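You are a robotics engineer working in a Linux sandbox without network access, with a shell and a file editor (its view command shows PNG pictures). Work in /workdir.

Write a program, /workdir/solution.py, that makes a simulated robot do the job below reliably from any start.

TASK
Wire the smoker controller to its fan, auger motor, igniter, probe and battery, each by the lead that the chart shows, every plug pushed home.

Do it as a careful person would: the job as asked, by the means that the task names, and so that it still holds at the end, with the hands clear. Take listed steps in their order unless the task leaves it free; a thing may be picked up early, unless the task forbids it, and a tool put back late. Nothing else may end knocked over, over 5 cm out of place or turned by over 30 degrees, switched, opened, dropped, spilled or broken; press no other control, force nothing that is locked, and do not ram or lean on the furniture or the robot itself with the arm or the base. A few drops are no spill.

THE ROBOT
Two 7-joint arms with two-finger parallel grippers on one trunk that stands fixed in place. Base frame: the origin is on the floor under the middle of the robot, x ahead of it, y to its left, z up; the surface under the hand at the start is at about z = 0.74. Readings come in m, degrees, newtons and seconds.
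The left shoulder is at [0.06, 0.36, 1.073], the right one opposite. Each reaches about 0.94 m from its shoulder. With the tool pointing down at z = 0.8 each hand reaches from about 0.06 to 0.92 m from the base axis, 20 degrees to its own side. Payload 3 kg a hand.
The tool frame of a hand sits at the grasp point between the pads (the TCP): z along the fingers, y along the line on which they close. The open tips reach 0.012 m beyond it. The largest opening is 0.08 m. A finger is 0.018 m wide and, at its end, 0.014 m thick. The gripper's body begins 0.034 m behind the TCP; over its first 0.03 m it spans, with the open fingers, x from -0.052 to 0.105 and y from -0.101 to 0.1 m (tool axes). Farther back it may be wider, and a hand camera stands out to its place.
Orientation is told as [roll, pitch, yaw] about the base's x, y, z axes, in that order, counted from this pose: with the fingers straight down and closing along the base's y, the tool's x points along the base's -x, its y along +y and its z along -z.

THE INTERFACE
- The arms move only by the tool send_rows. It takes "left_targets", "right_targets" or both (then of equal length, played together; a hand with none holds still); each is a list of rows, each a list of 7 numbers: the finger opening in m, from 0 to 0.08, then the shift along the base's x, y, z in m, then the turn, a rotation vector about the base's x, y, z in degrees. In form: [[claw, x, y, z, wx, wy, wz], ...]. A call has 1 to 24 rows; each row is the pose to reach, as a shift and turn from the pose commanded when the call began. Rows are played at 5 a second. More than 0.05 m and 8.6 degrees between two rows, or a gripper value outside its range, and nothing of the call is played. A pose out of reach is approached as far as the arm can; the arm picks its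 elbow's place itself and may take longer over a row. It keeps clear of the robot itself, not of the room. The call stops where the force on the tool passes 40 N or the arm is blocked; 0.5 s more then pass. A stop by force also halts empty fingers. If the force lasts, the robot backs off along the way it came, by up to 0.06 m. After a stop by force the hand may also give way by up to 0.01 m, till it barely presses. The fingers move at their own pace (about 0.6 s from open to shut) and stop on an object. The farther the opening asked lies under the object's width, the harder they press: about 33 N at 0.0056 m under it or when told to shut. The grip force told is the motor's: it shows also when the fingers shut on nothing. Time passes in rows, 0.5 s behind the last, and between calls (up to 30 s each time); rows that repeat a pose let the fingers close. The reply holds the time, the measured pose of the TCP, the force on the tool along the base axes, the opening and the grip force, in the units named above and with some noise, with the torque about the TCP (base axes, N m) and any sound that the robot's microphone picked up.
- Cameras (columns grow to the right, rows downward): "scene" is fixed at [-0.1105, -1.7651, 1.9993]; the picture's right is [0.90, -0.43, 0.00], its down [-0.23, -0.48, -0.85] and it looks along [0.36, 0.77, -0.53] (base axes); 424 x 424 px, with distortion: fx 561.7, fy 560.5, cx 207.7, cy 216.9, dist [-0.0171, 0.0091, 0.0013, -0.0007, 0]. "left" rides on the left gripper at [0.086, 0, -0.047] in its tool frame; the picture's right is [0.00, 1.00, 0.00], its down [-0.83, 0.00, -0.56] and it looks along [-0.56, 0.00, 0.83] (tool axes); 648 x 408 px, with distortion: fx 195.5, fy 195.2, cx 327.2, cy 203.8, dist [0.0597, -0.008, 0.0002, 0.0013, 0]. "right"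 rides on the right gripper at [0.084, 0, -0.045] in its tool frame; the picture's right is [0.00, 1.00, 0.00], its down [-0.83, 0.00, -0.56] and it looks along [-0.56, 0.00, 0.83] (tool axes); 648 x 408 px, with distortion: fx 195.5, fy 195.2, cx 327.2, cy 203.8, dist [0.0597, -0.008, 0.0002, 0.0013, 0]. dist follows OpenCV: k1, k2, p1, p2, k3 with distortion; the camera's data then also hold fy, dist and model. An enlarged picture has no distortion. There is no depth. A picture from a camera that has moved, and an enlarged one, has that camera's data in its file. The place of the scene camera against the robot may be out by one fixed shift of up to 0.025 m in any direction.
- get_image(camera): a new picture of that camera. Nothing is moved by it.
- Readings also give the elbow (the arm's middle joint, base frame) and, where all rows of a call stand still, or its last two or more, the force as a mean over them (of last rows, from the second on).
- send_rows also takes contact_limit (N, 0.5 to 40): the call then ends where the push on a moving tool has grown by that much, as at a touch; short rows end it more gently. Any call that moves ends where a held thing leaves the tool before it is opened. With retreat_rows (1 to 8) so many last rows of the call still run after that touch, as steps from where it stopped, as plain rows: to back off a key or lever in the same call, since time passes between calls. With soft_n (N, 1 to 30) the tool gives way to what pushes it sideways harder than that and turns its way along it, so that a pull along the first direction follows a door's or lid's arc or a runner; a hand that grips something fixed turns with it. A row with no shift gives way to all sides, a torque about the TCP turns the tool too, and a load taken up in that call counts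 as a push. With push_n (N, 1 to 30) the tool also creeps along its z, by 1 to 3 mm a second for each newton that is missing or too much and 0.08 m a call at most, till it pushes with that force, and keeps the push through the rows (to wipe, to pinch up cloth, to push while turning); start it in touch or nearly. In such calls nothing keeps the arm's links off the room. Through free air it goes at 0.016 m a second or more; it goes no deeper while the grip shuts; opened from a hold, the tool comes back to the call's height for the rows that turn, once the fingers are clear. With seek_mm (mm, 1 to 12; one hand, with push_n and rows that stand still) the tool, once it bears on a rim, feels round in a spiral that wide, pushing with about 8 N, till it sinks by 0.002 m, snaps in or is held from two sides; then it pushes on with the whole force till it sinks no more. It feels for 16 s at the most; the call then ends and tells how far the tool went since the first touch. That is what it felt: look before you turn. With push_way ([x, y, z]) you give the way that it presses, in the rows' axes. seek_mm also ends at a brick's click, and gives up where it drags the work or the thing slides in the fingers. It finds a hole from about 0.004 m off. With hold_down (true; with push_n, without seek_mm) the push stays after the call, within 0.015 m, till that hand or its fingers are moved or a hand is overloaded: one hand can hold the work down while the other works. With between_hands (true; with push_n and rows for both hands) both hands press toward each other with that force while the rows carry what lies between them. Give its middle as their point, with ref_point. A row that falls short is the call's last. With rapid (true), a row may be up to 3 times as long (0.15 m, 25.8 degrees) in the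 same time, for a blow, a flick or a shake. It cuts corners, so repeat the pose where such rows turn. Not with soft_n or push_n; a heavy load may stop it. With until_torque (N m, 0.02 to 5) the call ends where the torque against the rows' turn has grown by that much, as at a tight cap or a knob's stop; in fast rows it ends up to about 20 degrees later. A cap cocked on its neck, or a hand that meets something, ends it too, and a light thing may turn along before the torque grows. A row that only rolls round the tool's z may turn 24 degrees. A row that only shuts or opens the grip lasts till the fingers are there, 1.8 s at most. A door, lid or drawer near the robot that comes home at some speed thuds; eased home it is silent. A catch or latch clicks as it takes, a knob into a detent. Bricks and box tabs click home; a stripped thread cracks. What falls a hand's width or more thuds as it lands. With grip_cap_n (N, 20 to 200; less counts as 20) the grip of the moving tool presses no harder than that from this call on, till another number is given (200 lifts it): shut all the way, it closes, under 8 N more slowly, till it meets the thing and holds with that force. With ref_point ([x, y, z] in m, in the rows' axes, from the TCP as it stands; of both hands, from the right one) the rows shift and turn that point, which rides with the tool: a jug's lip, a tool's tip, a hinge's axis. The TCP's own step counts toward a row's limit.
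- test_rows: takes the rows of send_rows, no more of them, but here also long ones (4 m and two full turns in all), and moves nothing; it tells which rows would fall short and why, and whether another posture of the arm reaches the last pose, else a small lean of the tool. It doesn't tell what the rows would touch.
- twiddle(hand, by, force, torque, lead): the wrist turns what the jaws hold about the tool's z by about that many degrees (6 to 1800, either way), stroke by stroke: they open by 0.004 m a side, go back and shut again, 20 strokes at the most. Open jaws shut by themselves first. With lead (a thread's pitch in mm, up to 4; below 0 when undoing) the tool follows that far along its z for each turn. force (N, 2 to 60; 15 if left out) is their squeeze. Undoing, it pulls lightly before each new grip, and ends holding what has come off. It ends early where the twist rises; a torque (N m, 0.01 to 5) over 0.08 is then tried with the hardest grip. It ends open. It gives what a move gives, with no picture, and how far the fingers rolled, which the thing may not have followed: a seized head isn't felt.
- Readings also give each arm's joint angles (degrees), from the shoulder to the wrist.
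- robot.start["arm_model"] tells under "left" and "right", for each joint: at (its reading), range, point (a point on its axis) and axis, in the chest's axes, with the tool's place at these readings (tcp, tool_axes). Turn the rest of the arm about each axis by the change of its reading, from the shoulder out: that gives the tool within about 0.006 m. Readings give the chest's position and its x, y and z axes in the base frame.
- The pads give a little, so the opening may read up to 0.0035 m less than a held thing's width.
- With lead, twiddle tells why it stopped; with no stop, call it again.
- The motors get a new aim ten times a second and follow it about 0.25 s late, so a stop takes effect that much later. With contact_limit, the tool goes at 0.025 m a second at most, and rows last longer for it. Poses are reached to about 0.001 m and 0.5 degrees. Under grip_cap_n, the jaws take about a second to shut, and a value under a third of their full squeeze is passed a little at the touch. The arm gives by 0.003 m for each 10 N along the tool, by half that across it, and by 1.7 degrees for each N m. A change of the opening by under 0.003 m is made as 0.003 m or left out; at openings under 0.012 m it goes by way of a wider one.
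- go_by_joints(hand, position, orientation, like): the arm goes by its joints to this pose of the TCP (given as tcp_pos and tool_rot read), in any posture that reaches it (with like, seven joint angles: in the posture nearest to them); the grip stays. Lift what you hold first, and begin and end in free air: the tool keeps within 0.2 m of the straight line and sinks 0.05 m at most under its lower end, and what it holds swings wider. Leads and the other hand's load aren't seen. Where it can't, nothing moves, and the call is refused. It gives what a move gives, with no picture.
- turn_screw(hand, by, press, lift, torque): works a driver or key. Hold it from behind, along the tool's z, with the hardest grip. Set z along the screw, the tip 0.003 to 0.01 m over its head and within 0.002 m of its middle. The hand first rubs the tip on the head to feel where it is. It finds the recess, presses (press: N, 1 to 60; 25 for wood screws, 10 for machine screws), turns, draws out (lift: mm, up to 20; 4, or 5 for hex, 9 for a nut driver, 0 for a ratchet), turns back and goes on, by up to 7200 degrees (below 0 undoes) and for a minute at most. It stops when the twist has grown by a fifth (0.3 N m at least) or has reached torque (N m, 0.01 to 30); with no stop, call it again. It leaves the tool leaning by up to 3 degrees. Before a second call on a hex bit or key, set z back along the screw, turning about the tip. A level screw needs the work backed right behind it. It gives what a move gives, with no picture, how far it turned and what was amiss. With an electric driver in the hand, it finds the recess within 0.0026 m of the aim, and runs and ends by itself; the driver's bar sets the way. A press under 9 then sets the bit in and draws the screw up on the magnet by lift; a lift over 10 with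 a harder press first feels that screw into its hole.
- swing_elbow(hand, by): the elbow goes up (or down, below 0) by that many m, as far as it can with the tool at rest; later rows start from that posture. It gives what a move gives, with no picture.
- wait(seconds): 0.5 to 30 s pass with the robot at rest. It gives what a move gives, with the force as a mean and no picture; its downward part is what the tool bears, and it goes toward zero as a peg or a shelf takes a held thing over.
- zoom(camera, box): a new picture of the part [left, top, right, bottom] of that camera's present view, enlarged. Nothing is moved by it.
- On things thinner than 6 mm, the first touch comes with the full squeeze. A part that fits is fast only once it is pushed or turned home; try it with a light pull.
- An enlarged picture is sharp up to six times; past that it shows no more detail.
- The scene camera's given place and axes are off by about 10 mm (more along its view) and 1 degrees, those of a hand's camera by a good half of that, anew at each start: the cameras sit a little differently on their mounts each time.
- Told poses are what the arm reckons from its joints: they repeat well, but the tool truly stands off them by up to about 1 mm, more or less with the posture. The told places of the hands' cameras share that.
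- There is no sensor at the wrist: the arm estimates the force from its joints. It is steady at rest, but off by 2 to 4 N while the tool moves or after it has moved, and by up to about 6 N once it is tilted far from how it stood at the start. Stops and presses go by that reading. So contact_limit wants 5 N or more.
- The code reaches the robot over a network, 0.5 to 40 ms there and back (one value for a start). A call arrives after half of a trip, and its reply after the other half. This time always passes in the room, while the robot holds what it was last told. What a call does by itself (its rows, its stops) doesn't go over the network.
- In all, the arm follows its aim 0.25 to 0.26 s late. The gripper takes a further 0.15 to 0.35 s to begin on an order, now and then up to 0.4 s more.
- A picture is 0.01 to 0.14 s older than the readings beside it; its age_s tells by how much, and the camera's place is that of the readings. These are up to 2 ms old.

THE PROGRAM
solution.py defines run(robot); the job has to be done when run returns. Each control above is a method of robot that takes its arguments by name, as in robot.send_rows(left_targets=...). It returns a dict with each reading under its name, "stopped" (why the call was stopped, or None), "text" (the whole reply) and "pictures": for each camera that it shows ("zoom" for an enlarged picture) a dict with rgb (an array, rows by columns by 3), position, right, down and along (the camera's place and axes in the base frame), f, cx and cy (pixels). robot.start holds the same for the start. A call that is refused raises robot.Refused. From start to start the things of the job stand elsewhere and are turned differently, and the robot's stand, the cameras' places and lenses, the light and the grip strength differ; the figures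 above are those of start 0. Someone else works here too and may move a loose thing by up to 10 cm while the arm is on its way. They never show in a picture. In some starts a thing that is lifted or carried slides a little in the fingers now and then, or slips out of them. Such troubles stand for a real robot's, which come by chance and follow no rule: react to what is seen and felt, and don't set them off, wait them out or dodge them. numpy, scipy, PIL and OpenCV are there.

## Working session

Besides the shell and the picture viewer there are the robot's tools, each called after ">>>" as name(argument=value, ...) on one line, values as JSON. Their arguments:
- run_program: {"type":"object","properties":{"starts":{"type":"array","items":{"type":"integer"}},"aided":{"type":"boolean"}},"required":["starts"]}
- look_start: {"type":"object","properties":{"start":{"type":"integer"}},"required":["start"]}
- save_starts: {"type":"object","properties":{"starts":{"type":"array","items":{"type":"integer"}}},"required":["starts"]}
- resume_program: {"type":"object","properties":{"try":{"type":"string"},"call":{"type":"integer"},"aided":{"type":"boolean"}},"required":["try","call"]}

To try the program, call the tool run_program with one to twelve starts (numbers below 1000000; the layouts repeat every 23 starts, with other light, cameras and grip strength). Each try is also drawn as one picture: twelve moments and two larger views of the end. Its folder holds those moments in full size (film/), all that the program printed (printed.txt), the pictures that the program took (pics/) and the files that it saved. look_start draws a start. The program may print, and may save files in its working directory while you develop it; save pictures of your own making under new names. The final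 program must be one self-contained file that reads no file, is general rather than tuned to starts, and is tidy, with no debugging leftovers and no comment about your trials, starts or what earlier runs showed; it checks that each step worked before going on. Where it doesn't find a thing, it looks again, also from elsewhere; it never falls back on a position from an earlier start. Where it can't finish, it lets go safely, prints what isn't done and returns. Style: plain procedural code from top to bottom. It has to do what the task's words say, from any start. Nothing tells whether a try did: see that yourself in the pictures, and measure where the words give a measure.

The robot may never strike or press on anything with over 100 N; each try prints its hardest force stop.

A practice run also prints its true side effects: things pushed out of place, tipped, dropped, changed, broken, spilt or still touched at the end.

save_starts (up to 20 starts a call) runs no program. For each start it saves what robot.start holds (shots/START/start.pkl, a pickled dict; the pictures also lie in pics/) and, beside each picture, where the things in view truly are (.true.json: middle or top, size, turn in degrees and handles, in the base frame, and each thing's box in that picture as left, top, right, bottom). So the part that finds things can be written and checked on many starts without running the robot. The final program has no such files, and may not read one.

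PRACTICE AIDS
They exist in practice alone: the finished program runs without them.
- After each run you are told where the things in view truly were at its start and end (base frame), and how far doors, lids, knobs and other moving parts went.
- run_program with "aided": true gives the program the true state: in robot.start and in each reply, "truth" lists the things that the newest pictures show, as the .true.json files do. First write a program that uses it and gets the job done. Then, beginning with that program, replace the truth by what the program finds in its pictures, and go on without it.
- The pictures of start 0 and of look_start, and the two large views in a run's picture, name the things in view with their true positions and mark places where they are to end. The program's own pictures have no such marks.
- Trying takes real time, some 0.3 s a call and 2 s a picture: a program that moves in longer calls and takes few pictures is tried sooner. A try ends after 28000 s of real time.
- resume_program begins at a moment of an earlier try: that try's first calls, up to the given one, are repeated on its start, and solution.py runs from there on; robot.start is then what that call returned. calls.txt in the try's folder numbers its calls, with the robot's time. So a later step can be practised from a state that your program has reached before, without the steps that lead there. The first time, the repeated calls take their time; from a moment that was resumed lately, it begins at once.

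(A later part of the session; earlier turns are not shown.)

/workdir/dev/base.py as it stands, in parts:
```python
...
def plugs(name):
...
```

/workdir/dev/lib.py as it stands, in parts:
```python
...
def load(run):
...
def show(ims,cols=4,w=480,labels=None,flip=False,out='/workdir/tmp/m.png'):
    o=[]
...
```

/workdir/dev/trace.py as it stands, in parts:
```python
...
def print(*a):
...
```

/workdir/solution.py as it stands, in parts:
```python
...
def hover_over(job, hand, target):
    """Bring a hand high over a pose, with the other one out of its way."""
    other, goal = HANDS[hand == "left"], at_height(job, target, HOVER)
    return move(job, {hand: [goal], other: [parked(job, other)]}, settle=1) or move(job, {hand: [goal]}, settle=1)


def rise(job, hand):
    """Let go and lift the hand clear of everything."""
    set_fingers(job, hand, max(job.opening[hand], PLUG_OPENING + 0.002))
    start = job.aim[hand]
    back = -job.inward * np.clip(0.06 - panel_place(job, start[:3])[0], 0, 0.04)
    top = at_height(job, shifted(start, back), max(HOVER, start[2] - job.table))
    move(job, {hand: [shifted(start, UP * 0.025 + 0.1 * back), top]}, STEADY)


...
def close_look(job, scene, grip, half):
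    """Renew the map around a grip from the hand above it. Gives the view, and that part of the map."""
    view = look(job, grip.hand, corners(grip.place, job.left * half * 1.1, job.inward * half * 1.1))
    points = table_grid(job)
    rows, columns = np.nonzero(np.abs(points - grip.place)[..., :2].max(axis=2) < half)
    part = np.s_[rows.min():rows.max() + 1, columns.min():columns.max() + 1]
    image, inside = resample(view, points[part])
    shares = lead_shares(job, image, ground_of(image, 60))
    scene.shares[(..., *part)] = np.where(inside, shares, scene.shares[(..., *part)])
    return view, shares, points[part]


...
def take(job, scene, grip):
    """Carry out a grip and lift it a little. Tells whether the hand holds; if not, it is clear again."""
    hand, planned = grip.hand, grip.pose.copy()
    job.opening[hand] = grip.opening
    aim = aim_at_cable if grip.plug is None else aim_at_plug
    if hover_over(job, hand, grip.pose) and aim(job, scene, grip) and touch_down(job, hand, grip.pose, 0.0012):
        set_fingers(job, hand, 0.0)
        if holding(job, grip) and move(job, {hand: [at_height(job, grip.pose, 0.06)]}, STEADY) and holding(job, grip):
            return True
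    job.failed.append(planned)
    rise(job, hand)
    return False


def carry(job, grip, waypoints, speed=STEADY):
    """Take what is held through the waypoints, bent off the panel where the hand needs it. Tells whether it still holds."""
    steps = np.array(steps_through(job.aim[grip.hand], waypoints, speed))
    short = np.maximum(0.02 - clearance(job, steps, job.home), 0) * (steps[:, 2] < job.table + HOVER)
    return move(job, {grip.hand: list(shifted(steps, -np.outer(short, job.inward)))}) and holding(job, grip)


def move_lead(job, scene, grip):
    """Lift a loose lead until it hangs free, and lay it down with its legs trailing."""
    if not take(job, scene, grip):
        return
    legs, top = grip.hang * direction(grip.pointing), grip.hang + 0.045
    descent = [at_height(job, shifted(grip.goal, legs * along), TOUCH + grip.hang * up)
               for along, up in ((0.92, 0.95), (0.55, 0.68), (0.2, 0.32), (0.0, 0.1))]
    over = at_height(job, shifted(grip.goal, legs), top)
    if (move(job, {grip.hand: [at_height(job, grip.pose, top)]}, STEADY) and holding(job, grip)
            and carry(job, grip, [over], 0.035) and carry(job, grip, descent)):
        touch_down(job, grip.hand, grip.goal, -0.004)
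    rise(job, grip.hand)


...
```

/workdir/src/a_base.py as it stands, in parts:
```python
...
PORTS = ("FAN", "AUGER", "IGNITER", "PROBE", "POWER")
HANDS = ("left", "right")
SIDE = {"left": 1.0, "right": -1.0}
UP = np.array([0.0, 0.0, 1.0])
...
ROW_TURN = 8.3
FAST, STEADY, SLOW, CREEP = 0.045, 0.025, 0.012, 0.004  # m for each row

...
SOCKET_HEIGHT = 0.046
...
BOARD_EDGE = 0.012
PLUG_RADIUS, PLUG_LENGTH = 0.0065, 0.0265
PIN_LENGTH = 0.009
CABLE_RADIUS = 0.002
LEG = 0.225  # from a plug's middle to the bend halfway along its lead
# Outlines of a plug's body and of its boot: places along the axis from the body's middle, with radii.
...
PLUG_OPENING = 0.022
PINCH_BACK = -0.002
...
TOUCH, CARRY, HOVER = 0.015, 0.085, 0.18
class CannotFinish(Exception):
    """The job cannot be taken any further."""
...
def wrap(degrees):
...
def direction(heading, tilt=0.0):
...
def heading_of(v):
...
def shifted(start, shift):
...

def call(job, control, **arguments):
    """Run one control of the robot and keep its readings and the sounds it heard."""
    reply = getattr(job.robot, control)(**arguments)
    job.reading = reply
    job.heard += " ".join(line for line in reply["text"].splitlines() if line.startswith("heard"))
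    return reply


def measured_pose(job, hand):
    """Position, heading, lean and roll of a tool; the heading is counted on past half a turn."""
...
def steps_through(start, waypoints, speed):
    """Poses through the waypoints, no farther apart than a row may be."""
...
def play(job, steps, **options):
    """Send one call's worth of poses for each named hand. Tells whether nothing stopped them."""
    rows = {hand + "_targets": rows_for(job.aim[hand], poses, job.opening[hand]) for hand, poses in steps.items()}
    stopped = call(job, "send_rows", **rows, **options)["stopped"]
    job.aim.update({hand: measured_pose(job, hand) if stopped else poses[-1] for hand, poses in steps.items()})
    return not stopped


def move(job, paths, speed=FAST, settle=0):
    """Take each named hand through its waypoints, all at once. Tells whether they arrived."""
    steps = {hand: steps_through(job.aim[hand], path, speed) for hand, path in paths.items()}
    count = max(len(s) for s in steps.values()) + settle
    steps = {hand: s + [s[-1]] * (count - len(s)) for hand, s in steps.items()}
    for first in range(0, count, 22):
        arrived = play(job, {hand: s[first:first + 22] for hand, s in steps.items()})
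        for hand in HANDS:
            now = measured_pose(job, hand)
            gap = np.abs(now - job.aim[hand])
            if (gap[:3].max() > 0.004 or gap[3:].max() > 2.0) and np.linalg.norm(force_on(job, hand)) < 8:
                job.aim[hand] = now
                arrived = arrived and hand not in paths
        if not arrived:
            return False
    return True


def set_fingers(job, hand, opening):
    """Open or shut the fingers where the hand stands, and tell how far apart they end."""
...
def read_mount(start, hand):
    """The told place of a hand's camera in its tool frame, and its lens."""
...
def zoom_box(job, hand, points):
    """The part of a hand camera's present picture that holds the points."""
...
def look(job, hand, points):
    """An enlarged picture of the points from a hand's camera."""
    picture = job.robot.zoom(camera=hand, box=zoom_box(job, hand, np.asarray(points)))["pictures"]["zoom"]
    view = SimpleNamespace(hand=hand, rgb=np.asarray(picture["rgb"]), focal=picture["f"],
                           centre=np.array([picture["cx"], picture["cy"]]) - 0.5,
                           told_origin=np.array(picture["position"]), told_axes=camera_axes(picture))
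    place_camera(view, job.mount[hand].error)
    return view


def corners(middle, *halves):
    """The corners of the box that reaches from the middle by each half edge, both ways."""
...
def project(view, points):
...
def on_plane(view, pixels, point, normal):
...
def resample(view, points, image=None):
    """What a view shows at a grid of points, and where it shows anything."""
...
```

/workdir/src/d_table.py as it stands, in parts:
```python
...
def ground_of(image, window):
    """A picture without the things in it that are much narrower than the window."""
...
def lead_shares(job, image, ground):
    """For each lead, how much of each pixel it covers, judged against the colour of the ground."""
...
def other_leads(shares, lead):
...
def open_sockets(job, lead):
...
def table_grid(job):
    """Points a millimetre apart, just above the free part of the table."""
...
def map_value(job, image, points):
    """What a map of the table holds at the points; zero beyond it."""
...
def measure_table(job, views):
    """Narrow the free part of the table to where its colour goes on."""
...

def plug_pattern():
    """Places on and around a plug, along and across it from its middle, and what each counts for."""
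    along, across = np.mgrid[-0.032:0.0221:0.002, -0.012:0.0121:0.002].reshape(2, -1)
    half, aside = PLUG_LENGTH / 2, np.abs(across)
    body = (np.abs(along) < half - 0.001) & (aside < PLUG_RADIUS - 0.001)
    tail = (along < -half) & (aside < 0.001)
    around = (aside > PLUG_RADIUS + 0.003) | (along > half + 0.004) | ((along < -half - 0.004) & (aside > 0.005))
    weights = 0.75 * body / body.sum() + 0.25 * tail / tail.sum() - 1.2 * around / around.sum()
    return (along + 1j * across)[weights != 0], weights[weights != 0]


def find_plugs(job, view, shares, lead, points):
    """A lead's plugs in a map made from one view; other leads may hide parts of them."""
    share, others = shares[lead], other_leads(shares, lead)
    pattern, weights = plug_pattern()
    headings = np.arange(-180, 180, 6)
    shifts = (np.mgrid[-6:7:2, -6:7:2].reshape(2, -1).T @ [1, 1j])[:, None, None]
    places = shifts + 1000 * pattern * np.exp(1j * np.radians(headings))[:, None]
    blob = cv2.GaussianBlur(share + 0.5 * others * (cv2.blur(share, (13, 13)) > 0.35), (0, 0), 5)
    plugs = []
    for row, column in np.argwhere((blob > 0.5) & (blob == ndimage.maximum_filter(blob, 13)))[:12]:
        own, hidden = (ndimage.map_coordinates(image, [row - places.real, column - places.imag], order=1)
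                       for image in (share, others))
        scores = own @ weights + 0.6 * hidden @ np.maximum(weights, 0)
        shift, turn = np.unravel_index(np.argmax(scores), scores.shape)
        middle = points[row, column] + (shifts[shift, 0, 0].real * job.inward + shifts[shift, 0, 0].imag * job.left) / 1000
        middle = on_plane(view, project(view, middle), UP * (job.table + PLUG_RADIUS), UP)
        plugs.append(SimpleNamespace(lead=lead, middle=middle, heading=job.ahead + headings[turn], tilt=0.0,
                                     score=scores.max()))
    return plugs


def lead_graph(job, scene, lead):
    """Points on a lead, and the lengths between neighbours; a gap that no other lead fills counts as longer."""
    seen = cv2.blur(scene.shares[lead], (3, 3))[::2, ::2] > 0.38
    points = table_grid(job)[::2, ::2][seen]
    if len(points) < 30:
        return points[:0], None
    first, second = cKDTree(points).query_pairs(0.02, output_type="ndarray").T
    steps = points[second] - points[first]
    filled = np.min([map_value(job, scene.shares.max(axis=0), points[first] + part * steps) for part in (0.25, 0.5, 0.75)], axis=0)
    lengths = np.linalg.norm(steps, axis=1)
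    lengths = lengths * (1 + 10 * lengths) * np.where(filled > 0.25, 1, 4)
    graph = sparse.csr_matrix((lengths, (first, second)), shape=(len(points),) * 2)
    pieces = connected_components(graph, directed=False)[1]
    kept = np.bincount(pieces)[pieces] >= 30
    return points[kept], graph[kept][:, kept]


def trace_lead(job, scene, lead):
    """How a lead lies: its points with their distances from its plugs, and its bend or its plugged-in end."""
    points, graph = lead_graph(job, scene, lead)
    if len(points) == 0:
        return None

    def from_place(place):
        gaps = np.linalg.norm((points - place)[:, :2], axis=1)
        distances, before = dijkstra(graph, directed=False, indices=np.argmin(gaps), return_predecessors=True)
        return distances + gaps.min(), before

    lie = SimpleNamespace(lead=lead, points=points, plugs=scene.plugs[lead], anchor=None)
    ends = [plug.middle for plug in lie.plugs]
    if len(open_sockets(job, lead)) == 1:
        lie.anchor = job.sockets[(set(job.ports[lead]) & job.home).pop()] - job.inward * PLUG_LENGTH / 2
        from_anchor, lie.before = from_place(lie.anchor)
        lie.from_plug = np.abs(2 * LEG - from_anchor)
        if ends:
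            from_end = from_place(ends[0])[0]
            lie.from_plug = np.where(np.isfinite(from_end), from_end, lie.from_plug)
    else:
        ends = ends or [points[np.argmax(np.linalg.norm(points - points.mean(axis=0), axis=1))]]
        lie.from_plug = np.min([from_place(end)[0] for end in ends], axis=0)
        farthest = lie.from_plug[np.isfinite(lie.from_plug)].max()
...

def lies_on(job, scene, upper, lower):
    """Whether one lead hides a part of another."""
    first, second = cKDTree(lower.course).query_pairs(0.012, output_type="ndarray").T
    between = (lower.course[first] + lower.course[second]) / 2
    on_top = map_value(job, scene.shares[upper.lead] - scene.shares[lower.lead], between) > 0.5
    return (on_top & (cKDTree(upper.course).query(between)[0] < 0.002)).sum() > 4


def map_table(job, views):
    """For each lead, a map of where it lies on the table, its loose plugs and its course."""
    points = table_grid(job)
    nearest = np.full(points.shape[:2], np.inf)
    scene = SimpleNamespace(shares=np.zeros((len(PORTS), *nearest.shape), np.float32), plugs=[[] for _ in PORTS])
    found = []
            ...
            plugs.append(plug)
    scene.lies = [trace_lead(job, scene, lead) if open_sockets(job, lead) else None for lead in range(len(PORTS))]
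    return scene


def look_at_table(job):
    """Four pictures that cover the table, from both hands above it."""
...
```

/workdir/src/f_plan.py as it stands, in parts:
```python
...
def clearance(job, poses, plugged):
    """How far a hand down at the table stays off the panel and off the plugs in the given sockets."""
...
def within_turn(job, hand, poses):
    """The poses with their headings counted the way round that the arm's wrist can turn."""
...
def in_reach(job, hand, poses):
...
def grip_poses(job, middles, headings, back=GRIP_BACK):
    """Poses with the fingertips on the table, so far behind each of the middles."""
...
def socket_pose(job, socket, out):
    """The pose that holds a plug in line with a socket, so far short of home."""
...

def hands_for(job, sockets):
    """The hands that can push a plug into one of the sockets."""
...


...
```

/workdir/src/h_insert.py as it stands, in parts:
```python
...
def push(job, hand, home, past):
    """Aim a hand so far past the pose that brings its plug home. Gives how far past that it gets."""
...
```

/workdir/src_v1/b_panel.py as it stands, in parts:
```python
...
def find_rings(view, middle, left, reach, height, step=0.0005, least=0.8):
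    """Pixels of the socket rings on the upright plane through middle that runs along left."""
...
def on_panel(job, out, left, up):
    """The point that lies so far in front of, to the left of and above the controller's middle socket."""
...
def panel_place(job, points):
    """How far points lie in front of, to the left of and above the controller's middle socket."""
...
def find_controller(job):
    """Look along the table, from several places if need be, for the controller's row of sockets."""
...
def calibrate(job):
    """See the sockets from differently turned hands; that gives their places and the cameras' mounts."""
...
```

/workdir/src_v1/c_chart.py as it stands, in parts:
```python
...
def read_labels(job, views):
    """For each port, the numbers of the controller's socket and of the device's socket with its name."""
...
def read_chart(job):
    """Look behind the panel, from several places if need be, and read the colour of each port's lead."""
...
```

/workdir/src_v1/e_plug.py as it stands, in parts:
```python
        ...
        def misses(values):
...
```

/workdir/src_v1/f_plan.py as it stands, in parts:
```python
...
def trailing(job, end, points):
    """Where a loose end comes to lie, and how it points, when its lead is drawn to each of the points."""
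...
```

View /workdir/tmp/m.png

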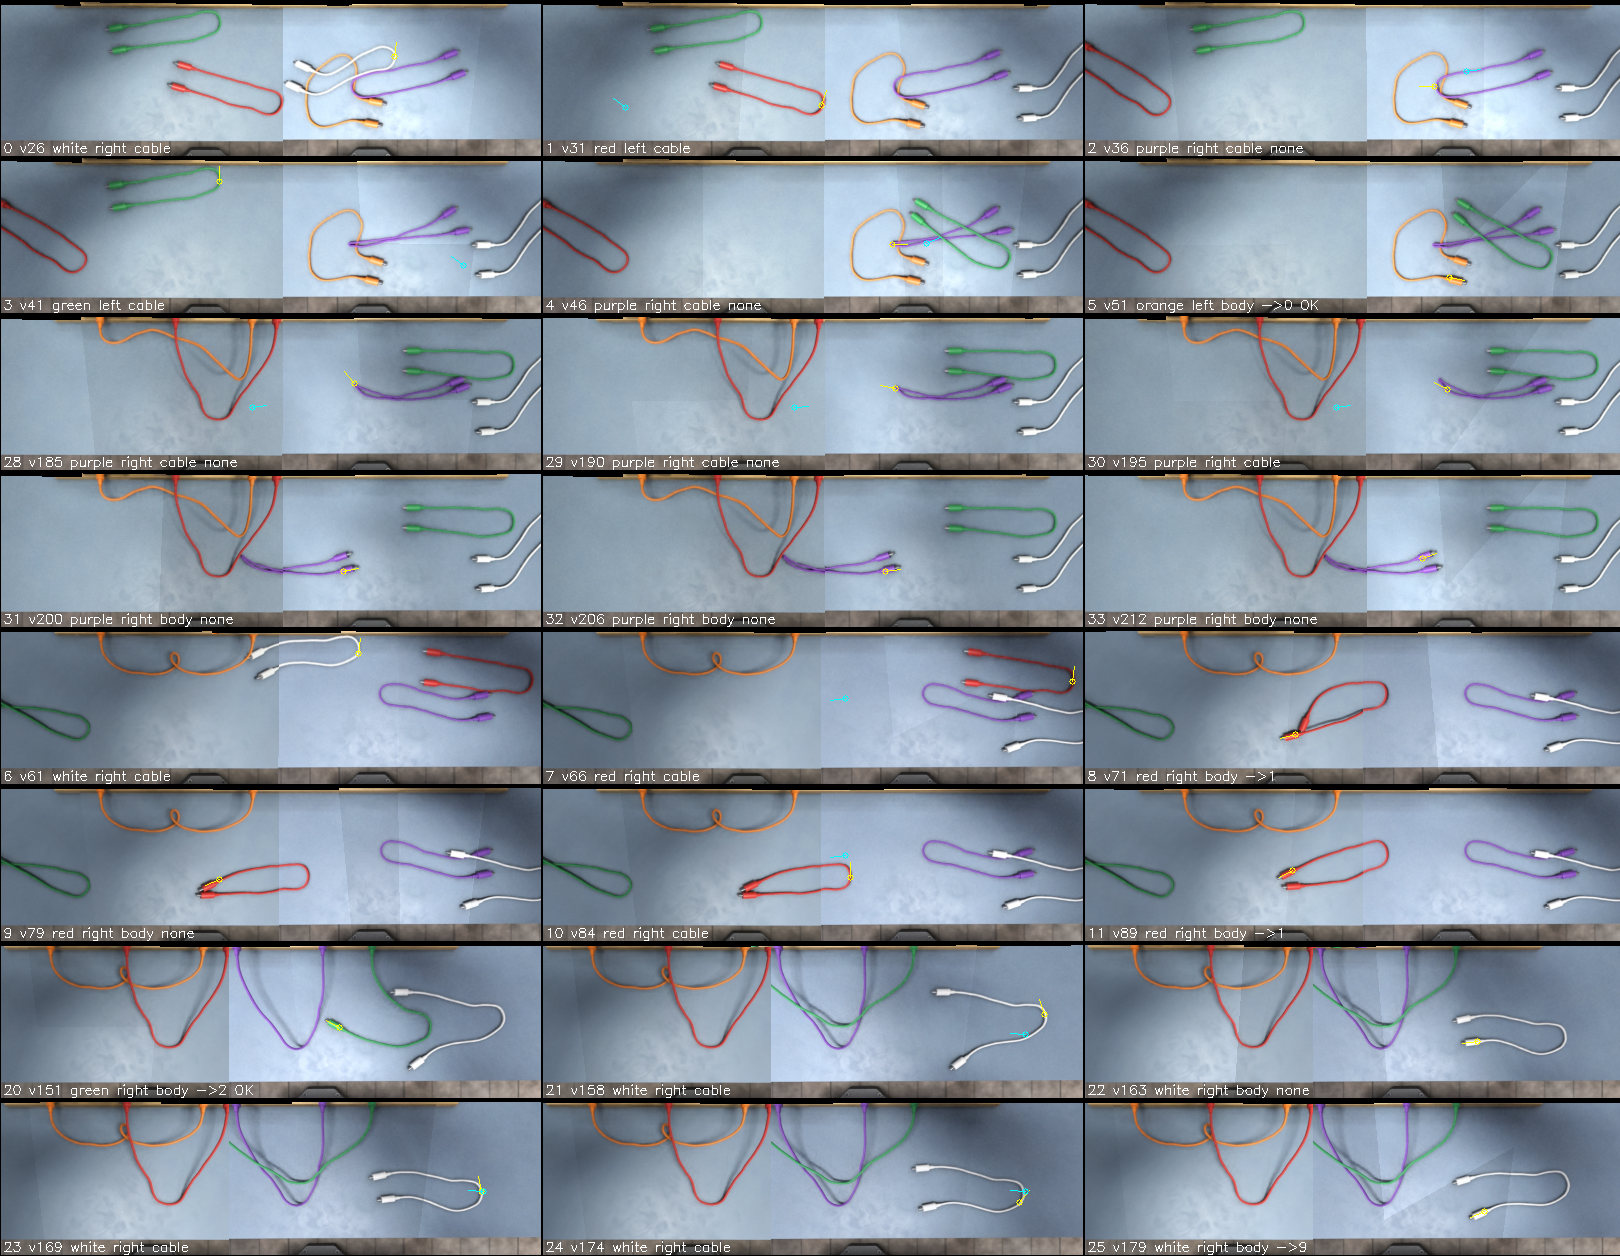

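```bash
cd /workdir
cp -r src src_v2
for s in 0 2 4 13 16 17; do echo -n "$s: "; grep -A1 plug_in runs/013_start$s/trace.txt | grep -v '^--' | paste - - | sed -E 's/.*socket ([0-9]).*ring ([0-9]) \[ *-?0\. +([^]]*)\].*/\1:\3/' | tr -s ' ' | sort -u -t: -k1,1 | tr '\n' '|'; echo; done
cat > tmp/t30.py <<'EOF'
exec(open('/workdir/dev/lib.py').read())
job,V=load('013_start0'); job.home={0,1,3,5,6,7}; job.lead=3; job.failed=[]
sc=map_table(job,V[118:122]); 
print([(p.middle,p.heading,p.score) for p in sc.plugs[3]])
v=V[122]; print(v.tag)
show([v.rgb],1,600,flip=True)
EOF
python3 tmp/t30.py; grep -n -A4 "v122" runs/013_start0/trace.txt | cut -c1-200
```

```text
0: 0:2.1 -0.4|1:1.9 -0.5|2:2. -0.7|3:1.6 -0.6|5:-1.6 0.7|6:-0.5 1.5|7:0.6 -0.5|8:0.7 -0.5|
2: 0:0.4 1.8|1:0.3 1.5|5:-1.2 0.3|
4: 0:-1.1 -0.5|1:-1.1 -1.2|2:-0.7 -0.8|3:-0.7 -0.5|5:-1.4 -0. |6:-0.3 0.2|7:-0.7 -0.1|8:-0.9 -0.1|9:-1. 0.4|
13: 0:-0.1 1.3|1:-1.1 -1.6|5:-1. 0.4|6:0. -0.4|
16: 0:-1. 0.|1:-1.1 0.3|3:1.3 -0.6|5:-0.6 -0.9|6:-0.5 -0.3|
17: 0:3.9 2.4|1:3.9 2.5|3:4.6 2.1|5:-0.5 0.9|6:0.5 1.6|7:3.5 2.7|8:0.9 1.5|
[(array([ 0.5909, -0.2533,  0.7458]), np.float64(83.89106018974613), np.float64(0.9471077316082444)), (array([ 0.6405, -0.2573,  0.7458]), np.float64(89.89106018974613), np.float64(0.925377901700827))]
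close_look
114: take advance green right body (0.150 -0.218 h90) cost 0.00 #349 v122
115-   -> None
116-SURVEY #358 v123 t452 lead green home [0, 1, 3, 5, 6, 7] g(0.200 -0.204 h84) g(0.150 -0.207 h90) w(0.088 -0.333 h108) w(0.148 -0.369 h114)
117-   direct 0.80
118- take advance green right body (0.201 -0.215 h84) cost 0.00 #358 v127
```

View /workdir/tmp/m.png

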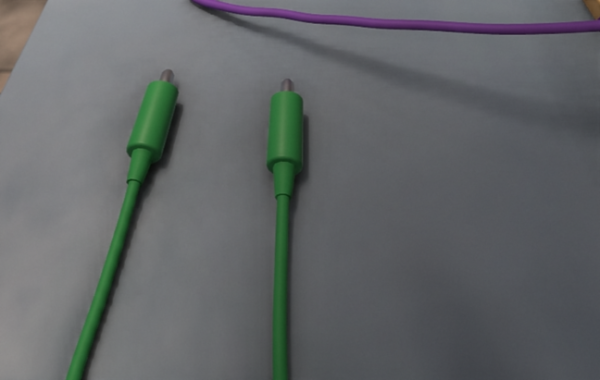

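```bash
cd /workdir; python3 dev/seq.py 013_start17 0 5 2.3 0.62 -0.62; cp tmp/m.png tmp/a.png; python3 dev/seq.py 013_start16 0 8 2.3 0.62 -0.62; cp tmp/m.png tmp/b.png;  python3 dev/seq.py 013_start2 0 8 2.3 0.62 -0.62; python3 -c "
import cv2,numpy as np
cv2.imwrite('/workdir/tmp/m.png',np.vstack([cv2.imread('/workdir/tmp/%s.png'%n)[:,:1620] for n in 'abm']))"
```

```text
31 surveys
28 surveys
24 surveys
```

View /workdir/tmp/m.png

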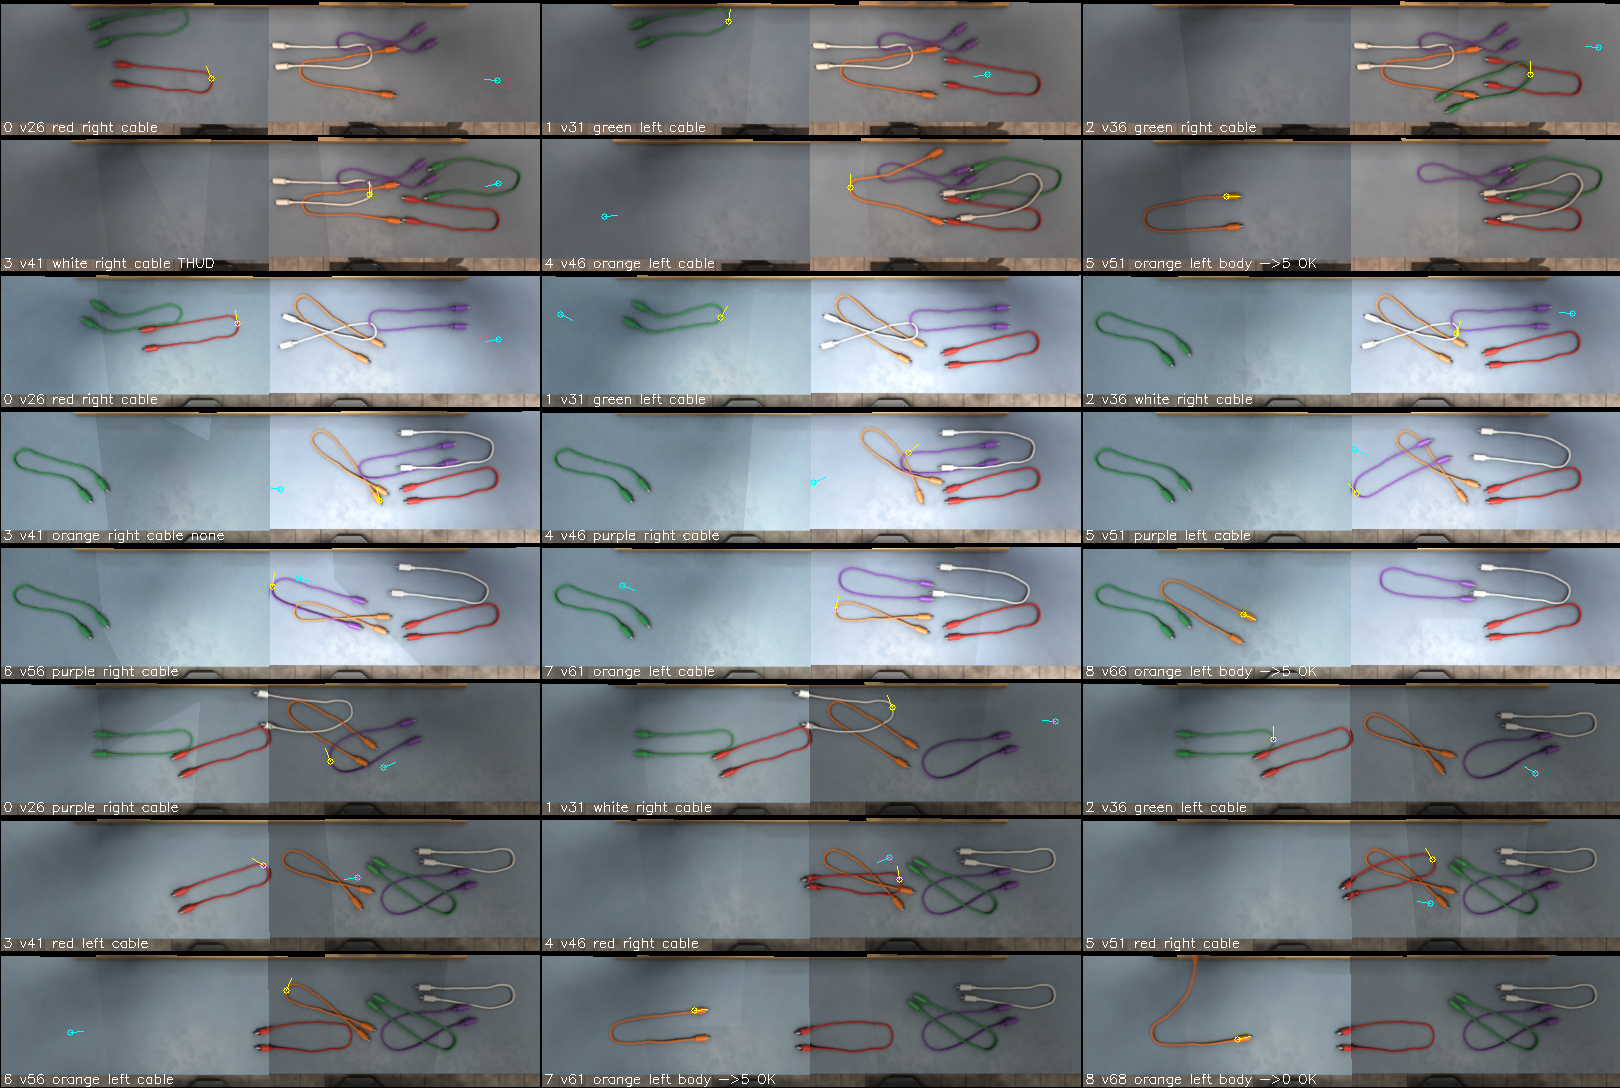

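```bash
cd /workdir; rm src/e_plug.py; python3 - <<'EOF'
import re
p='/workdir/src/a_base.py'; s=open(p).read()
s=s.replace('''PIN_LENGTH = 0.009
CABLE_RADIUS = 0.002
''','')
s=re.sub(r"# Outlines of a plug's body.*\nPLUG_SHAPE.*\nBOOT_SHAPE.*\n",'',s)
s=s.replace('''FAST, STEADY, SLOW, CREEP = 0.045, 0.025, 0.012, 0.004  # m for each row''','''FAST, STEADY, SLOW, CREEP = 0.045, 0.025, 0.012, 0.005  # m for each row
PUSH = 22.0  # N on a plug''')
s=s.replace('''def call(job, control, **arguments):
    """Run one control of the robot and keep its readings and the sounds it heard."""
    reply = getattr(job.robot, control)(**arguments)
    job.reading = reply
    job.heard += " ".join(line for line in reply["text"].splitlines() if line.startswith("heard"))
    return reply
''','''def listen(job, reply):
    """Keep the sounds that a reply of the robot tells of."""
    job.heard += " ".join(line for line in reply["text"].splitlines() if line.startswith("heard"))
    return reply
''')
s=s.replace('''    stopped = call(job, "send_rows", **rows, **options)["stopped"]
''','''    job.reading = listen(job, job.robot.send_rows(**rows, **options))
    stopped = job.reading["stopped"]
''')
s=s.replace('''def move(job, paths, speed=FAST, settle=0):''','''def move(job, paths, speed=FAST, settle=0, **options):''')
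s=s.replace('''arrived = play(job, {hand: s[first:first + 22] for hand, s in steps.items()})''','''arrived = play(job, {hand: s[first:first + 22] for hand, s in steps.items()}, **options)''')
s=s.replace('''    picture = job.robot.zoom(camera=hand, box=zoom_box(job, hand, np.asarray(points)))["pictures"]["zoom"]''','''    picture = listen(job, job.robot.zoom(camera=hand, box=zoom_box(job, hand, points)))["pictures"]["zoom"]''')
open(p,'w').write(s)

p='/workdir/src/d_table.py'; s=open(p).read()
a=s.index('def plug_pattern'); b=s.index('def lead_graph')
s=s[:a]+'''def plug_pattern():
    """Places on and around a plug, along and across it from its middle, and what each counts for."""
    along, across = np.mgrid[-0.032:0.0221:0.002, -0.012:0.0121:0.002].reshape(2, -1)
    half, aside = PLUG_LENGTH / 2, np.abs(across)
    body = (np.abs(along) < half - 0.001) & (aside < PLUG_RADIUS - 0.001)
    tail = (along < -half) & (aside < 0.001)
    front = (along > half + 0.004) & (aside < 0.005)
    around = (aside > PLUG_RADIUS + 0.003) | ((along < -half - 0.004) & (aside > 0.005))
    weights = sum(weight * part / part.sum() for weight, part in ((0.75, body), (0.25, tail), (-0.35, front), (-1.0, around)))
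    return (along + 1j * across)[weights != 0], weights[weights != 0]


def find_plugs(job, view, shares, lead, points):
    """A lead's plugs in a map made from one view; other leads may hide parts of them."""
    share, others = shares[lead], other_leads(shares, lead)
    pattern, weights = plug_pattern()
    turns = np.exp(1j * np.radians(np.arange(-180, 180, 6)))
    shifts = np.mgrid[-6:7:1.5, -6:7:1.5].reshape(2, -1).T @ [1, 1j]
    places = shifts[:, None, None] + 1000 * pattern * turns[:, None]
    blob = cv2.GaussianBlur(share + 0.5 * others * (cv2.blur(share, (13, 13)) > 0.35), (0, 0), 5)
    peaks = np.argwhere((blob > 0.5) & (blob == ndimage.maximum_filter(blob, 13)))
    plugs = []
    for row, column in sorted(peaks, key=lambda peak: -blob[tuple(peak)])[:8]:
        own, hidden = (ndimage.map_coordinates(image, [row - places.real, column - places.imag], order=1)
                       for image in (share, others))
        scores = own @ weights + 0.6 * hidden @ np.maximum(weights, 0)
        best = turns[np.argmax(scores.max(axis=0))]
        likely = np.exp((scores - scores.max()) / 0.03) * ((turns / best).real > 0.8)
        shift, turn = likely.sum(axis=1) @ shifts / likely.sum() / 1000, likely.sum(axis=0) @ turns
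        middle = points[row, column] + shift.real * job.inward + shift.imag * job.left
        middle = on_plane(view, project(view, middle), UP * (job.table + PLUG_RADIUS), UP)
        plugs.append(SimpleNamespace(lead=lead, middle=middle, heading=job.ahead + np.angle(turn, deg=True),
                                     score=scores.max()))
    return plugs


def cable_points(share, points):
    """Every second point of a map where a lead's share shows its cable."""
    return points[::2, ::2][cv2.blur(share, (3, 3))[::2, ::2] > 0.38]


def cable_headings(points, places):
    """The direction, one way or the other, in which a cable of these points runs at the places."""
    flat = points[:, 0] + 1j * points[:, 1]
    return np.array([np.angle(((flat[near] - flat[near].mean()) ** 2).sum(), deg=True) / 2
                     for near in cKDTree(points).query_ball_point(places, 0.012)])


'''+s[b:]
s=s.replace('''    seen = cv2.blur(scene.shares[lead], (3, 3))[::2, ::2] > 0.38
    points = table_grid(job)[::2, ::2][seen]
''','''    points = cable_points(scene.shares[lead], table_grid(job))
''')
a=s.index('def trace_lead'); b=s.index('def lies_on')
s=s[:a]+'''def trace_lead(job, scene, lead):
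    """How a loose lead lies: its points, how far along it each is from a plug, and its bend."""
    points, graph = lead_graph(job, scene, lead)
    if len(points) == 0:
        return None
    thickest = points[np.argmax(map_value(job, cv2.GaussianBlur(scene.shares[lead], (0, 0), 6), points))]
    ends = [plug.middle for plug in scene.plugs[lead]] or [thickest]
    gaps, nearest = cKDTree(points).query(ends)
    from_plug = (dijkstra(graph, directed=False, indices=nearest) + gaps[:, None]).min(axis=0)
    points, from_plug = points[np.isfinite(from_plug)], from_plug[np.isfinite(from_plug)]
    off_bend = np.abs(from_plug - (np.clip(from_plug.max(), LEG, 1.1 * LEG) if len(ends) == 2 else LEG))
    return SimpleNamespace(lead=lead, points=points, from_plug=from_plug, off_bend=off_bend,
                           bend=points[np.argmin(off_bend)], middle=points.mean(axis=0))


'''+s[b:]
s=s.replace('lower.course','lower.points').replace('upper.course','upper.points')
s=s.replace('''    scene.lies = [trace_lead(job, scene, lead) if open_sockets(job, lead) else None for lead in range(len(PORTS))]''','''    scene.lies = [trace_lead(job, scene, lead) if len(open_sockets(job, lead)) == 2 else None for lead in range(len(PORTS))]''')
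s=s.replace('"""For each lead, a map of where it lies on the table, its loose plugs and its course."""','"""For each lead, a map of where it is on the table, its loose plugs and, if both are loose, how it lies."""')
a=s.index('def look_at_table')
s=s[:a]+'''def look_at_table(job, again=0):
    """Four pictures that cover the table, from both hands above it; each time again from another place."""
    out, left = ((0.09, 0.0), (0.12, 0.05), (0.07, -0.05))[again % 3]
    for _ in range(3):
        if move(job, {hand: [pose(on_panel(job, out, left + 0.24 * side, 0.19), job.ahead, -20)]
                      for hand, side in SIDE.items()}, settle=1):
            break
    return [look(job, hand, corners(on_panel(job, 0.16, aside * side, -SOCKET_HEIGHT), job.left * 0.19, job.inward * 0.16))
            for hand, side in SIDE.items() for aside in (0.13, 0.44)]


'''
open(p,'w').write(s)

p='/workdir/src/f_plan.py'; s=open(p).read()
a=s.index('def hands_for')
s=s[:a]+'''def hands_for(job, socket):
    """The hands that can push a plug into a socket."""
    return [hand for hand in HANDS if in_reach(job, hand, socket_pose(job, socket, -0.01))]


def covered(job, image, poses, inner, outer, length=0.008):
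    """The share of two strips, one on each side of each pose, that a map shows as covered, added up."""
    along, across = (values.ravel() for values in np.meshgrid(np.linspace(-length, length, 5), np.linspace(inner, outer, 7)))
    ahead, aside = direction(poses[:, 3, None]), direction(poses[:, 3, None] + 90)
    return sum(map_value(job, image, poses[:, None, :3] + along[:, None] * ahead + side * across[:, None] * aside).mean(axis=1)
               for side in (-1, 1))


def clutter(job, scene, lead, poses, opening):
    """About how many cables would come under the fingers, or between them beside the lead."""
    return 4 * (covered(job, scene.shares.max(axis=0), poses, opening / 2, opening / 2 + 0.015)
                + covered(job, other_leads(scene.shares, lead), poses, 0.0, opening / 2))


def tried_before(job, poses):
    """How often a pose close to each of these has been tried for the present lead."""
    tried = np.reshape(job.tried, (-1, 1, 6))
    return ((np.linalg.norm(poses[:, :2] - tried[..., :2], axis=2) < 0.018)
            & (np.abs(wrap(poses[:, 3] - tried[..., 3])) < 40)).sum(axis=0)


def plug_grips(job, scene, plug, socket, room=0.006):
    """The ways to take a plug to a socket, one for each hand that can, with what speaks against each."""
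    poses = grip_poses(job, plug.middle, plug.heading)
    cables = clutter(job, scene, plug.lead, poses, PLUG_OPENING + 0.002)[0]
    if clearance(job, poses, job.home)[0] < room or cables > 2.2:
        return []
    cost = 1.5 * cables + 0.6 * tried_before(job, poses)[0]
    return [SimpleNamespace(hand=hand, lead=plug.lead, socket=socket, place=plug.middle, opening=PLUG_OPENING,
                            pose=within_turn(job, hand, poses[0]), widths=(0.0095, 0.0145),
                            cost=cost + 0.2 * (SIDE[hand] * poses[0, 1] < 0) + 0.3 * job.misses[hand])
            for hand in hands_for(job, socket) if in_reach(job, hand, poses)[0]]


def pinch_costs(job, scene, lead, places, headings):
    """Poses that pinch a cable at the places, with the better opening for each and what speaks against it."""
    poses = grip_poses(job, places, headings, PINCH_BACK)
    own = cv2.blur(scene.shares[lead], (5, 5))
    own /= max(np.percentile(map_value(job, own, places), 70), 0.2)
    openings = np.array([0.02, 0.034])
    costs = np.array([2 * clutter(job, scene, lead, poses, opening) + 20 * (opening - 0.02)
                      + 1.2 * covered(job, own, poses, 0.004, opening / 2) for opening in openings])
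    rest = 0.8 * tried_before(job, poses) + 0.5 * np.maximum(1 - map_value(job, own, places), 0)
    rest[clearance(job, poses, job.home) < 0.006] = np.inf
    return poses, openings[costs.argmin(axis=0)], costs.min(axis=0) + rest


def cable_grips(job, scene, lie, off_bend):
    """For each hand and either way round, the best pinch along a lead's cable, about so far from its bend."""
    usable = np.flatnonzero(lie.from_plug > 0.035)[::2]
    if len(usable) == 0:
        return []
    turns = np.array([0.0, -12.0, 12.0, 180.0, 168.0, 192.0])
    headings = (cable_headings(lie.points, lie.points[usable])[:, None] + turns).ravel()
    chosen = np.repeat(usable, len(turns))
    poses, openings, costs = pinch_costs(job, scene, lie.lead, lie.points[chosen], headings)
    costs += 14 * np.abs(lie.off_bend[chosen] - off_bend) + np.tile([0.0, 0.08, 0.08], 2 * len(usable))
    inwards = direction(headings) @ job.inward > 0
    grips = []
    for hand, half in product(HANDS, (inwards, ~inwards)):
        possible = np.where(half & in_reach(job, hand, poses), costs + 0.2 * (SIDE[hand] * poses[:, 1] < 0), np.inf)
        best = np.argmin(possible)
        if np.isfinite(possible[best]):
            grips.append(SimpleNamespace(hand=hand, lead=lie.lead, place=lie.points[chosen[best]], opening=openings[best],
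                                         pose=within_turn(job, hand, poses[best]), cost=possible[best] + 0.2 * ~inwards[best],
                                         hang=LEG + max(LEG - lie.from_plug[chosen[best]], 0.0)))
    return grips


# ---------------------------------------------------------------- where a lead is to lie

def edge_margin(job, points):
    """How far the outermost of the points is from the table's edges."""
    out, left, _ = panel_place(job, points)
    return np.min([job.free[1] - out, job.free[2] - left, left - job.free[3]], axis=0).min(axis=-1)


def in_front_of(job, lead, points):
    """From zero to one, how much points lie where a lead is to hang between its sockets."""
    left = panel_place(job, points)[1]
    first, last = np.sort(panel_place(job, job.sockets[job.ports[lead]])[1])
    return np.clip(np.minimum(left - first, last - left) / 0.02 + 2, 0, 1)


def socket_on(job, lead, side):
    """The left or the right one of a lead's sockets."""
    return max(job.ports[lead], key=lambda socket: side * job.sockets[socket] @ job.left)


def ready_line(job):
    """How far from the panel a lead lies ready: a hand fits beside the panel, and the edge is not too near."""
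    return min(0.198, job.free[1] - 0.066)


def taking_costs(job, scene, lead, middles, headings, socket):
    """What speaks against a plug lying so, if it is to be taken to a socket next."""
    poses = grip_poses(job, middles, headings)
    reached = np.any([in_reach(job, hand, shifted(poses, -0.02 * SIDE[hand] * job.left))
                      for hand in hands_for(job, socket)], axis=0)
    others = cv2.blur(other_leads(scene.shares, lead), (9, 9))
    return 2.5 * ~reached + 5 * covered(job, others, poses, 0.0, 0.035, 0.03)


def ready_costs(job, scene, lead, bends, pointings):
    """What speaks against a lead lying so just before it is wired: its first socket should face its middle."""
    costs = 40 * np.abs(panel_place(job, bends)[0] - ready_line(job)) + 0.06 * np.abs(np.abs(wrap(pointings - job.ahead)) - 90)
    for side in (-1, 1):
        mine = np.sign(direction(pointings) @ job.left) == side
        first = job.sockets[socket_on(job, lead, -side)]
        costs[mine] += 12 * np.maximum(np.abs((bends[mine] - first) @ job.left + 0.12 * side) - 0.025, 0)
        for leg in (-1, 1):
            middles = bends[mine] + 0.21 * direction(pointings[mine]) + 0.022 * leg * direction(pointings[mine] + 90)
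            costs[mine] += 0.7 * taking_costs(job, scene, lead, middles, pointings[mine], socket_on(job, lead, leg))
    return costs


def waiting_costs(job, lead, points):
    """What speaks against a lead's points lying so while the leads before it are wired."""
    costs = 0.6 * np.abs((points.mean(axis=1) - job.sockets[job.ports[lead]].mean(axis=0)) @ job.left)
    for earlier in range(len(PORTS)):
        inside = in_front_of(job, earlier, points)
        costs += (6 if earlier == job.lead else 0.8 * (earlier < lead)) * (inside.mean(axis=1) + 0.3 * inside[:, 0])
    return costs


def plan_laying(job, scene, grip):
    """Add to a grip on a loose lead where to lay that lead down, and what speaks against that."""
    lie, present = scene.lies[grip.lead], grip.lead == job.lead
    out, aside, pointings = (values.ravel() for values in np.meshgrid(
        np.arange(ready_line(job), 0.06, -0.015), np.arange(job.free[3] + 0.04, job.free[2] - 0.04, 0.02),
        job.ahead + np.outer([-1, 1], np.arange(60, 121, 15))))
    bends = on_panel(job, out, aside, -SOCKET_HEIGHT)
    along = np.r_[0, np.repeat(np.linspace(0.02, grip.hang, 8), 2)][:, None]
    across = np.r_[0, np.tile([-0.022, 0.022], 8)][:, None]
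    points = bends[:, None] + along * direction(pointings)[:, None] + across * direction(pointings + 90)[:, None]
    crowd = other_leads(scene.shares, grip.lead) + (0 if present else 2 * scene.shares[job.lead])
    others = map_value(job, cv2.GaussianBlur(crowd, (0, 0), 12), points)
    costs = (np.clip((0.055 - edge_margin(job, points)) / 0.025, 0, 4) ** 2 + 3 * others[:, 0]
             + (8 if present else 14) * others.mean(axis=1)
             + np.clip((0.05 - panel_place(job, points)[0].min(axis=1)) / 0.02, 0, 3) ** 2)
    for other in scene.lies:
        if other and other is not lie:
            costs += np.clip(2.5 - np.linalg.norm(points - other.bend, axis=2).min(axis=1) / 0.02, 0, 1.5)
    costs += ready_costs(job, scene, grip.lead, bends, pointings) if present else waiting_costs(job, grip.lead, points)
    poses = grip_poses(job, bends, grip.pose[3] + pointings - heading_of(lie.middle - grip.place), PINCH_BACK)
    starts = shifted(poses, grip.hang * direction(pointings))
    allowed = in_reach(job, grip.hand, poses) & in_reach(job, grip.hand, starts) & (clearance(job, poses, job.home) > 0.02)
    costs += 0.002 * np.abs(within_turn(job, grip.hand, poses)[:, 3] - grip.pose[3])
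    costs += 0.4 * tried_before(job, pose(bends, pointings))
    best = np.argmin(np.where(allowed, costs, np.inf))
    grip.goal, grip.pointing = within_turn(job, grip.hand, poses[best]), pointings[best]
    grip.cost += costs[best] if allowed[best] else np.inf
    return grip


def lifting_grip(job, scene, lie):
    """The best way to move a loose lead: by its bend, where it cannot hook on to anything. None if there is none."""
    off_bend = (0.0, 0.0, 0.03, 0.015)[job.moves[lie.lead] % 4] if lie.lead == job.lead else 0.0
    grips = [plan_laying(job, scene, grip) for grip in cable_grips(job, scene, lie, off_bend)]
    return min((grip for grip in grips if np.isfinite(grip.cost)), key=lambda grip: grip.cost, default=None)


def legs_meet(lie, plugs):
    """Whether the two legs of a lead touch or cross between its plugs and its bend."""
    span = np.mean([plug.middle for plug in plugs], axis=0) - lie.bend
    along, across = ((lie.points - lie.bend) @ direction(heading_of(span) + turn) for turn in (0, 90))
    slices = [across[np.abs(along - place) < 0.004] for place in np.arange(0.04, np.linalg.norm(span) - 0.035, 0.008)]
    return any(len(part) and np.ptp(part) < 0.011 for part in slices)


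def plugging_grip(job, scene):
    """The best way to take the present lead's next plug to its socket, or None.

    A lead stays free of loops if it lies along the panel, the plug nearer to the panel goes first, into the socket
    on the side of the bend, and each plug is turned to the panel the short way.
    """
    plugs, sockets, lie = scene.plugs[job.lead], open_sockets(job, job.lead), scene.lies[job.lead]
    if len(plugs) < len(sockets) or (len(sockets) == 2 and lie is None):
        return None
    if len(sockets) == 1:
        plug, socket, misfit = plugs[0], sockets[0], 0.0
        side = 1 if socket == socket_on(job, job.lead, 1) else -1
    else:
        pointing = heading_of(plugs[0].middle + plugs[1].middle - 2 * lie.bend)
        side = 1 if direction(pointing) @ job.left > 0 else -1
        plug = max(plugs, key=lambda plug: plug.middle @ direction(pointing - 90 * side))
        socket = socket_on(job, job.lead, -side)
        misfit = (20 * max(abs((job.sockets[socket] - lie.bend) @ job.left * side - 0.12) - 0.05, 0)
                  + 20 * max(0.15 - panel_place(job, lie.bend)[0], 0)
                  + 0.04 * max(abs(wrap(pointing - job.ahead - 90 * side)) - 15, 0) + 1.6 * legs_meet(lie, plugs)
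                  + 1.0 * any(other and other is not lie and lies_on(job, scene, other, lie) for other in scene.lies))
    grips = [grip for grip in plug_grips(job, scene, plug, socket) if -45 < (grip.pose[3] - job.ahead) * side < 170]
    for grip in grips:
        grip.cost += misfit
    return min(grips, key=lambda grip: grip.cost, default=None)


def resting_pose(job, scene, grip):
    """A free place, close to where a plug was taken, to lay it down again."""
    out, left = (values.ravel() for values in np.meshgrid(np.arange(-0.015, 0.031, 0.015), np.arange(-0.03, 0.031, 0.015)))
    middles = on_panel(job, ready_line(job) + out - 0.008, panel_place(job, grip.place)[1] + left, -SOCKET_HEIGHT)
    headings = np.full(len(middles), grip.pose[3])
    poses = grip_poses(job, middles, headings)
    costs = (taking_costs(job, scene, grip.lead, middles, headings, grip.socket)
             + 4 * np.linalg.norm(middles - grip.place, axis=1) + 100 * ~in_reach(job, grip.hand, poses))
    return poses[np.argmin(costs)]


'''
open(p,'w').write(s)
EOF
cat > src/g_act.py <<'EOF'
# ---------------------------------------------------------------- taking and putting down

def at_height(job, start, height):
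    return shifted(start, UP * (job.table + height - start[2]))


def parked(job, hand):
    return pose([0.55, 0.55 * SIDE[hand], job.table + 0.3], 0, 0)


def hover_over(job, hand, target):
    """Bring a hand high over a pose, with the other one out of its way."""
    other, goal = HANDS[hand == "left"], at_height(job, target, HOVER)
    return move(job, {hand: [goal], other: [parked(job, other)]}, settle=1) or move(job, {hand: [goal]}, settle=1)


def rise(job, hand):
    """Let go and lift the hand clear of everything."""
    set_fingers(job, hand, max(job.opening[hand], PLUG_OPENING + 0.002))
    start = job.aim[hand]
    back = -job.inward * np.clip(0.06 - panel_place(job, start[:3])[0], 0, 0.04)
    top = at_height(job, shifted(start, back), max(HOVER, start[2] - job.table))
    move(job, {hand: [shifted(start, UP * 0.025 + 0.1 * back), top]}, STEADY)


def touch_down(job, hand, goal, depth):
    """Lower a hand to a pose at the table, ever more slowly. Tells whether nothing stopped it."""
    steps = [job.aim[hand]]
    for height, speed in ((0.045, STEADY), (0.018, SLOW), (0.004, CREEP), (-depth, 0.002)):
        if steps[-1][2] > goal[2] + height:
            steps += steps_through(steps[-1], [shifted(goal, UP * height)], speed)
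    return len(steps) == 1 or move(job, {hand: steps[1:]})


def close_look(job, scene, grip):
    """Renew the map around a grip from the hand above it. Gives the view, and that part of the map."""
    view = look(job, grip.hand, corners(grip.place, job.left * 0.066, job.inward * 0.066))
    points = table_grid(job)
    rows, columns = np.nonzero(np.abs(points - grip.place)[..., :2].max(axis=2) < 0.06)
    part = np.s_[rows.min():rows.max() + 1, columns.min():columns.max() + 1]
    image, inside = resample(view, points[part])
    shares = lead_shares(job, image, ground_of(image, 60)) * inside
    scene.shares[(..., *part)] = np.where(inside, shares, scene.shares[(..., *part)])
    return view, shares, points[part]


def aim_at_plug(job, scene, grip):
    """See exactly how a plug lies and aim the grip at it. Tells whether it is still there to be taken."""
    view, shares, points = close_look(job, scene, grip)
    for plug in sorted(find_plugs(job, view, shares, grip.lead, points), key=lambda plug: -plug.score):
        if plug.score > 0.55 and np.linalg.norm(plug.middle - grip.place) < 0.014:
            for better in plug_grips(job, scene, plug, grip.socket, room=0.002):
                if better.hand == grip.hand and abs(better.pose[3] - grip.pose[3]) < 30:
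                    grip.pose = better.pose
                    return True
    return False


def aim_at_cable(job, scene, grip):
    """See exactly where a cable can be pinched and aim the grip there. Tells whether it is still there to be taken."""
    _, shares, points = close_look(job, scene, grip)
    seen = cable_points(shares[grip.lead], points)
    places = seen[np.linalg.norm(seen - grip.place, axis=1) < 0.022]
    if len(places) == 0 or np.median(cKDTree(scene.lies[grip.lead].points).query(places)[0]) > 0.008:
        return False
    along = wrap(2 * (cable_headings(seen, places) - grip.pose[3])) / 2
    turns, places = (along[:, None] + [0.0, -12.0, 12.0]).ravel(), np.repeat(places, 3, axis=0)
    poses, openings, costs = pinch_costs(job, scene, grip.lead, places, grip.pose[3] + turns)
    costs += 15 * np.linalg.norm(places - grip.place, axis=1) + 0.004 * np.abs(turns) + np.tile([0.0, 0.08, 0.08], len(along))
    costs[~in_reach(job, grip.hand, poses) | (np.abs(turns) > 35)] = np.inf
    best = np.argmin(costs)
    alone = covered(job, other_leads(scene.shares, grip.lead), poses[[best]], 0.0, openings[best] / 2 + 0.004)[0] < 0.04
    grip.pose, grip.widths = poses[best], (0.0008, 0.0085 if alone else 0.0048)
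    grip.goal[3] += turns[best]
    job.opening[grip.hand] = openings[best]
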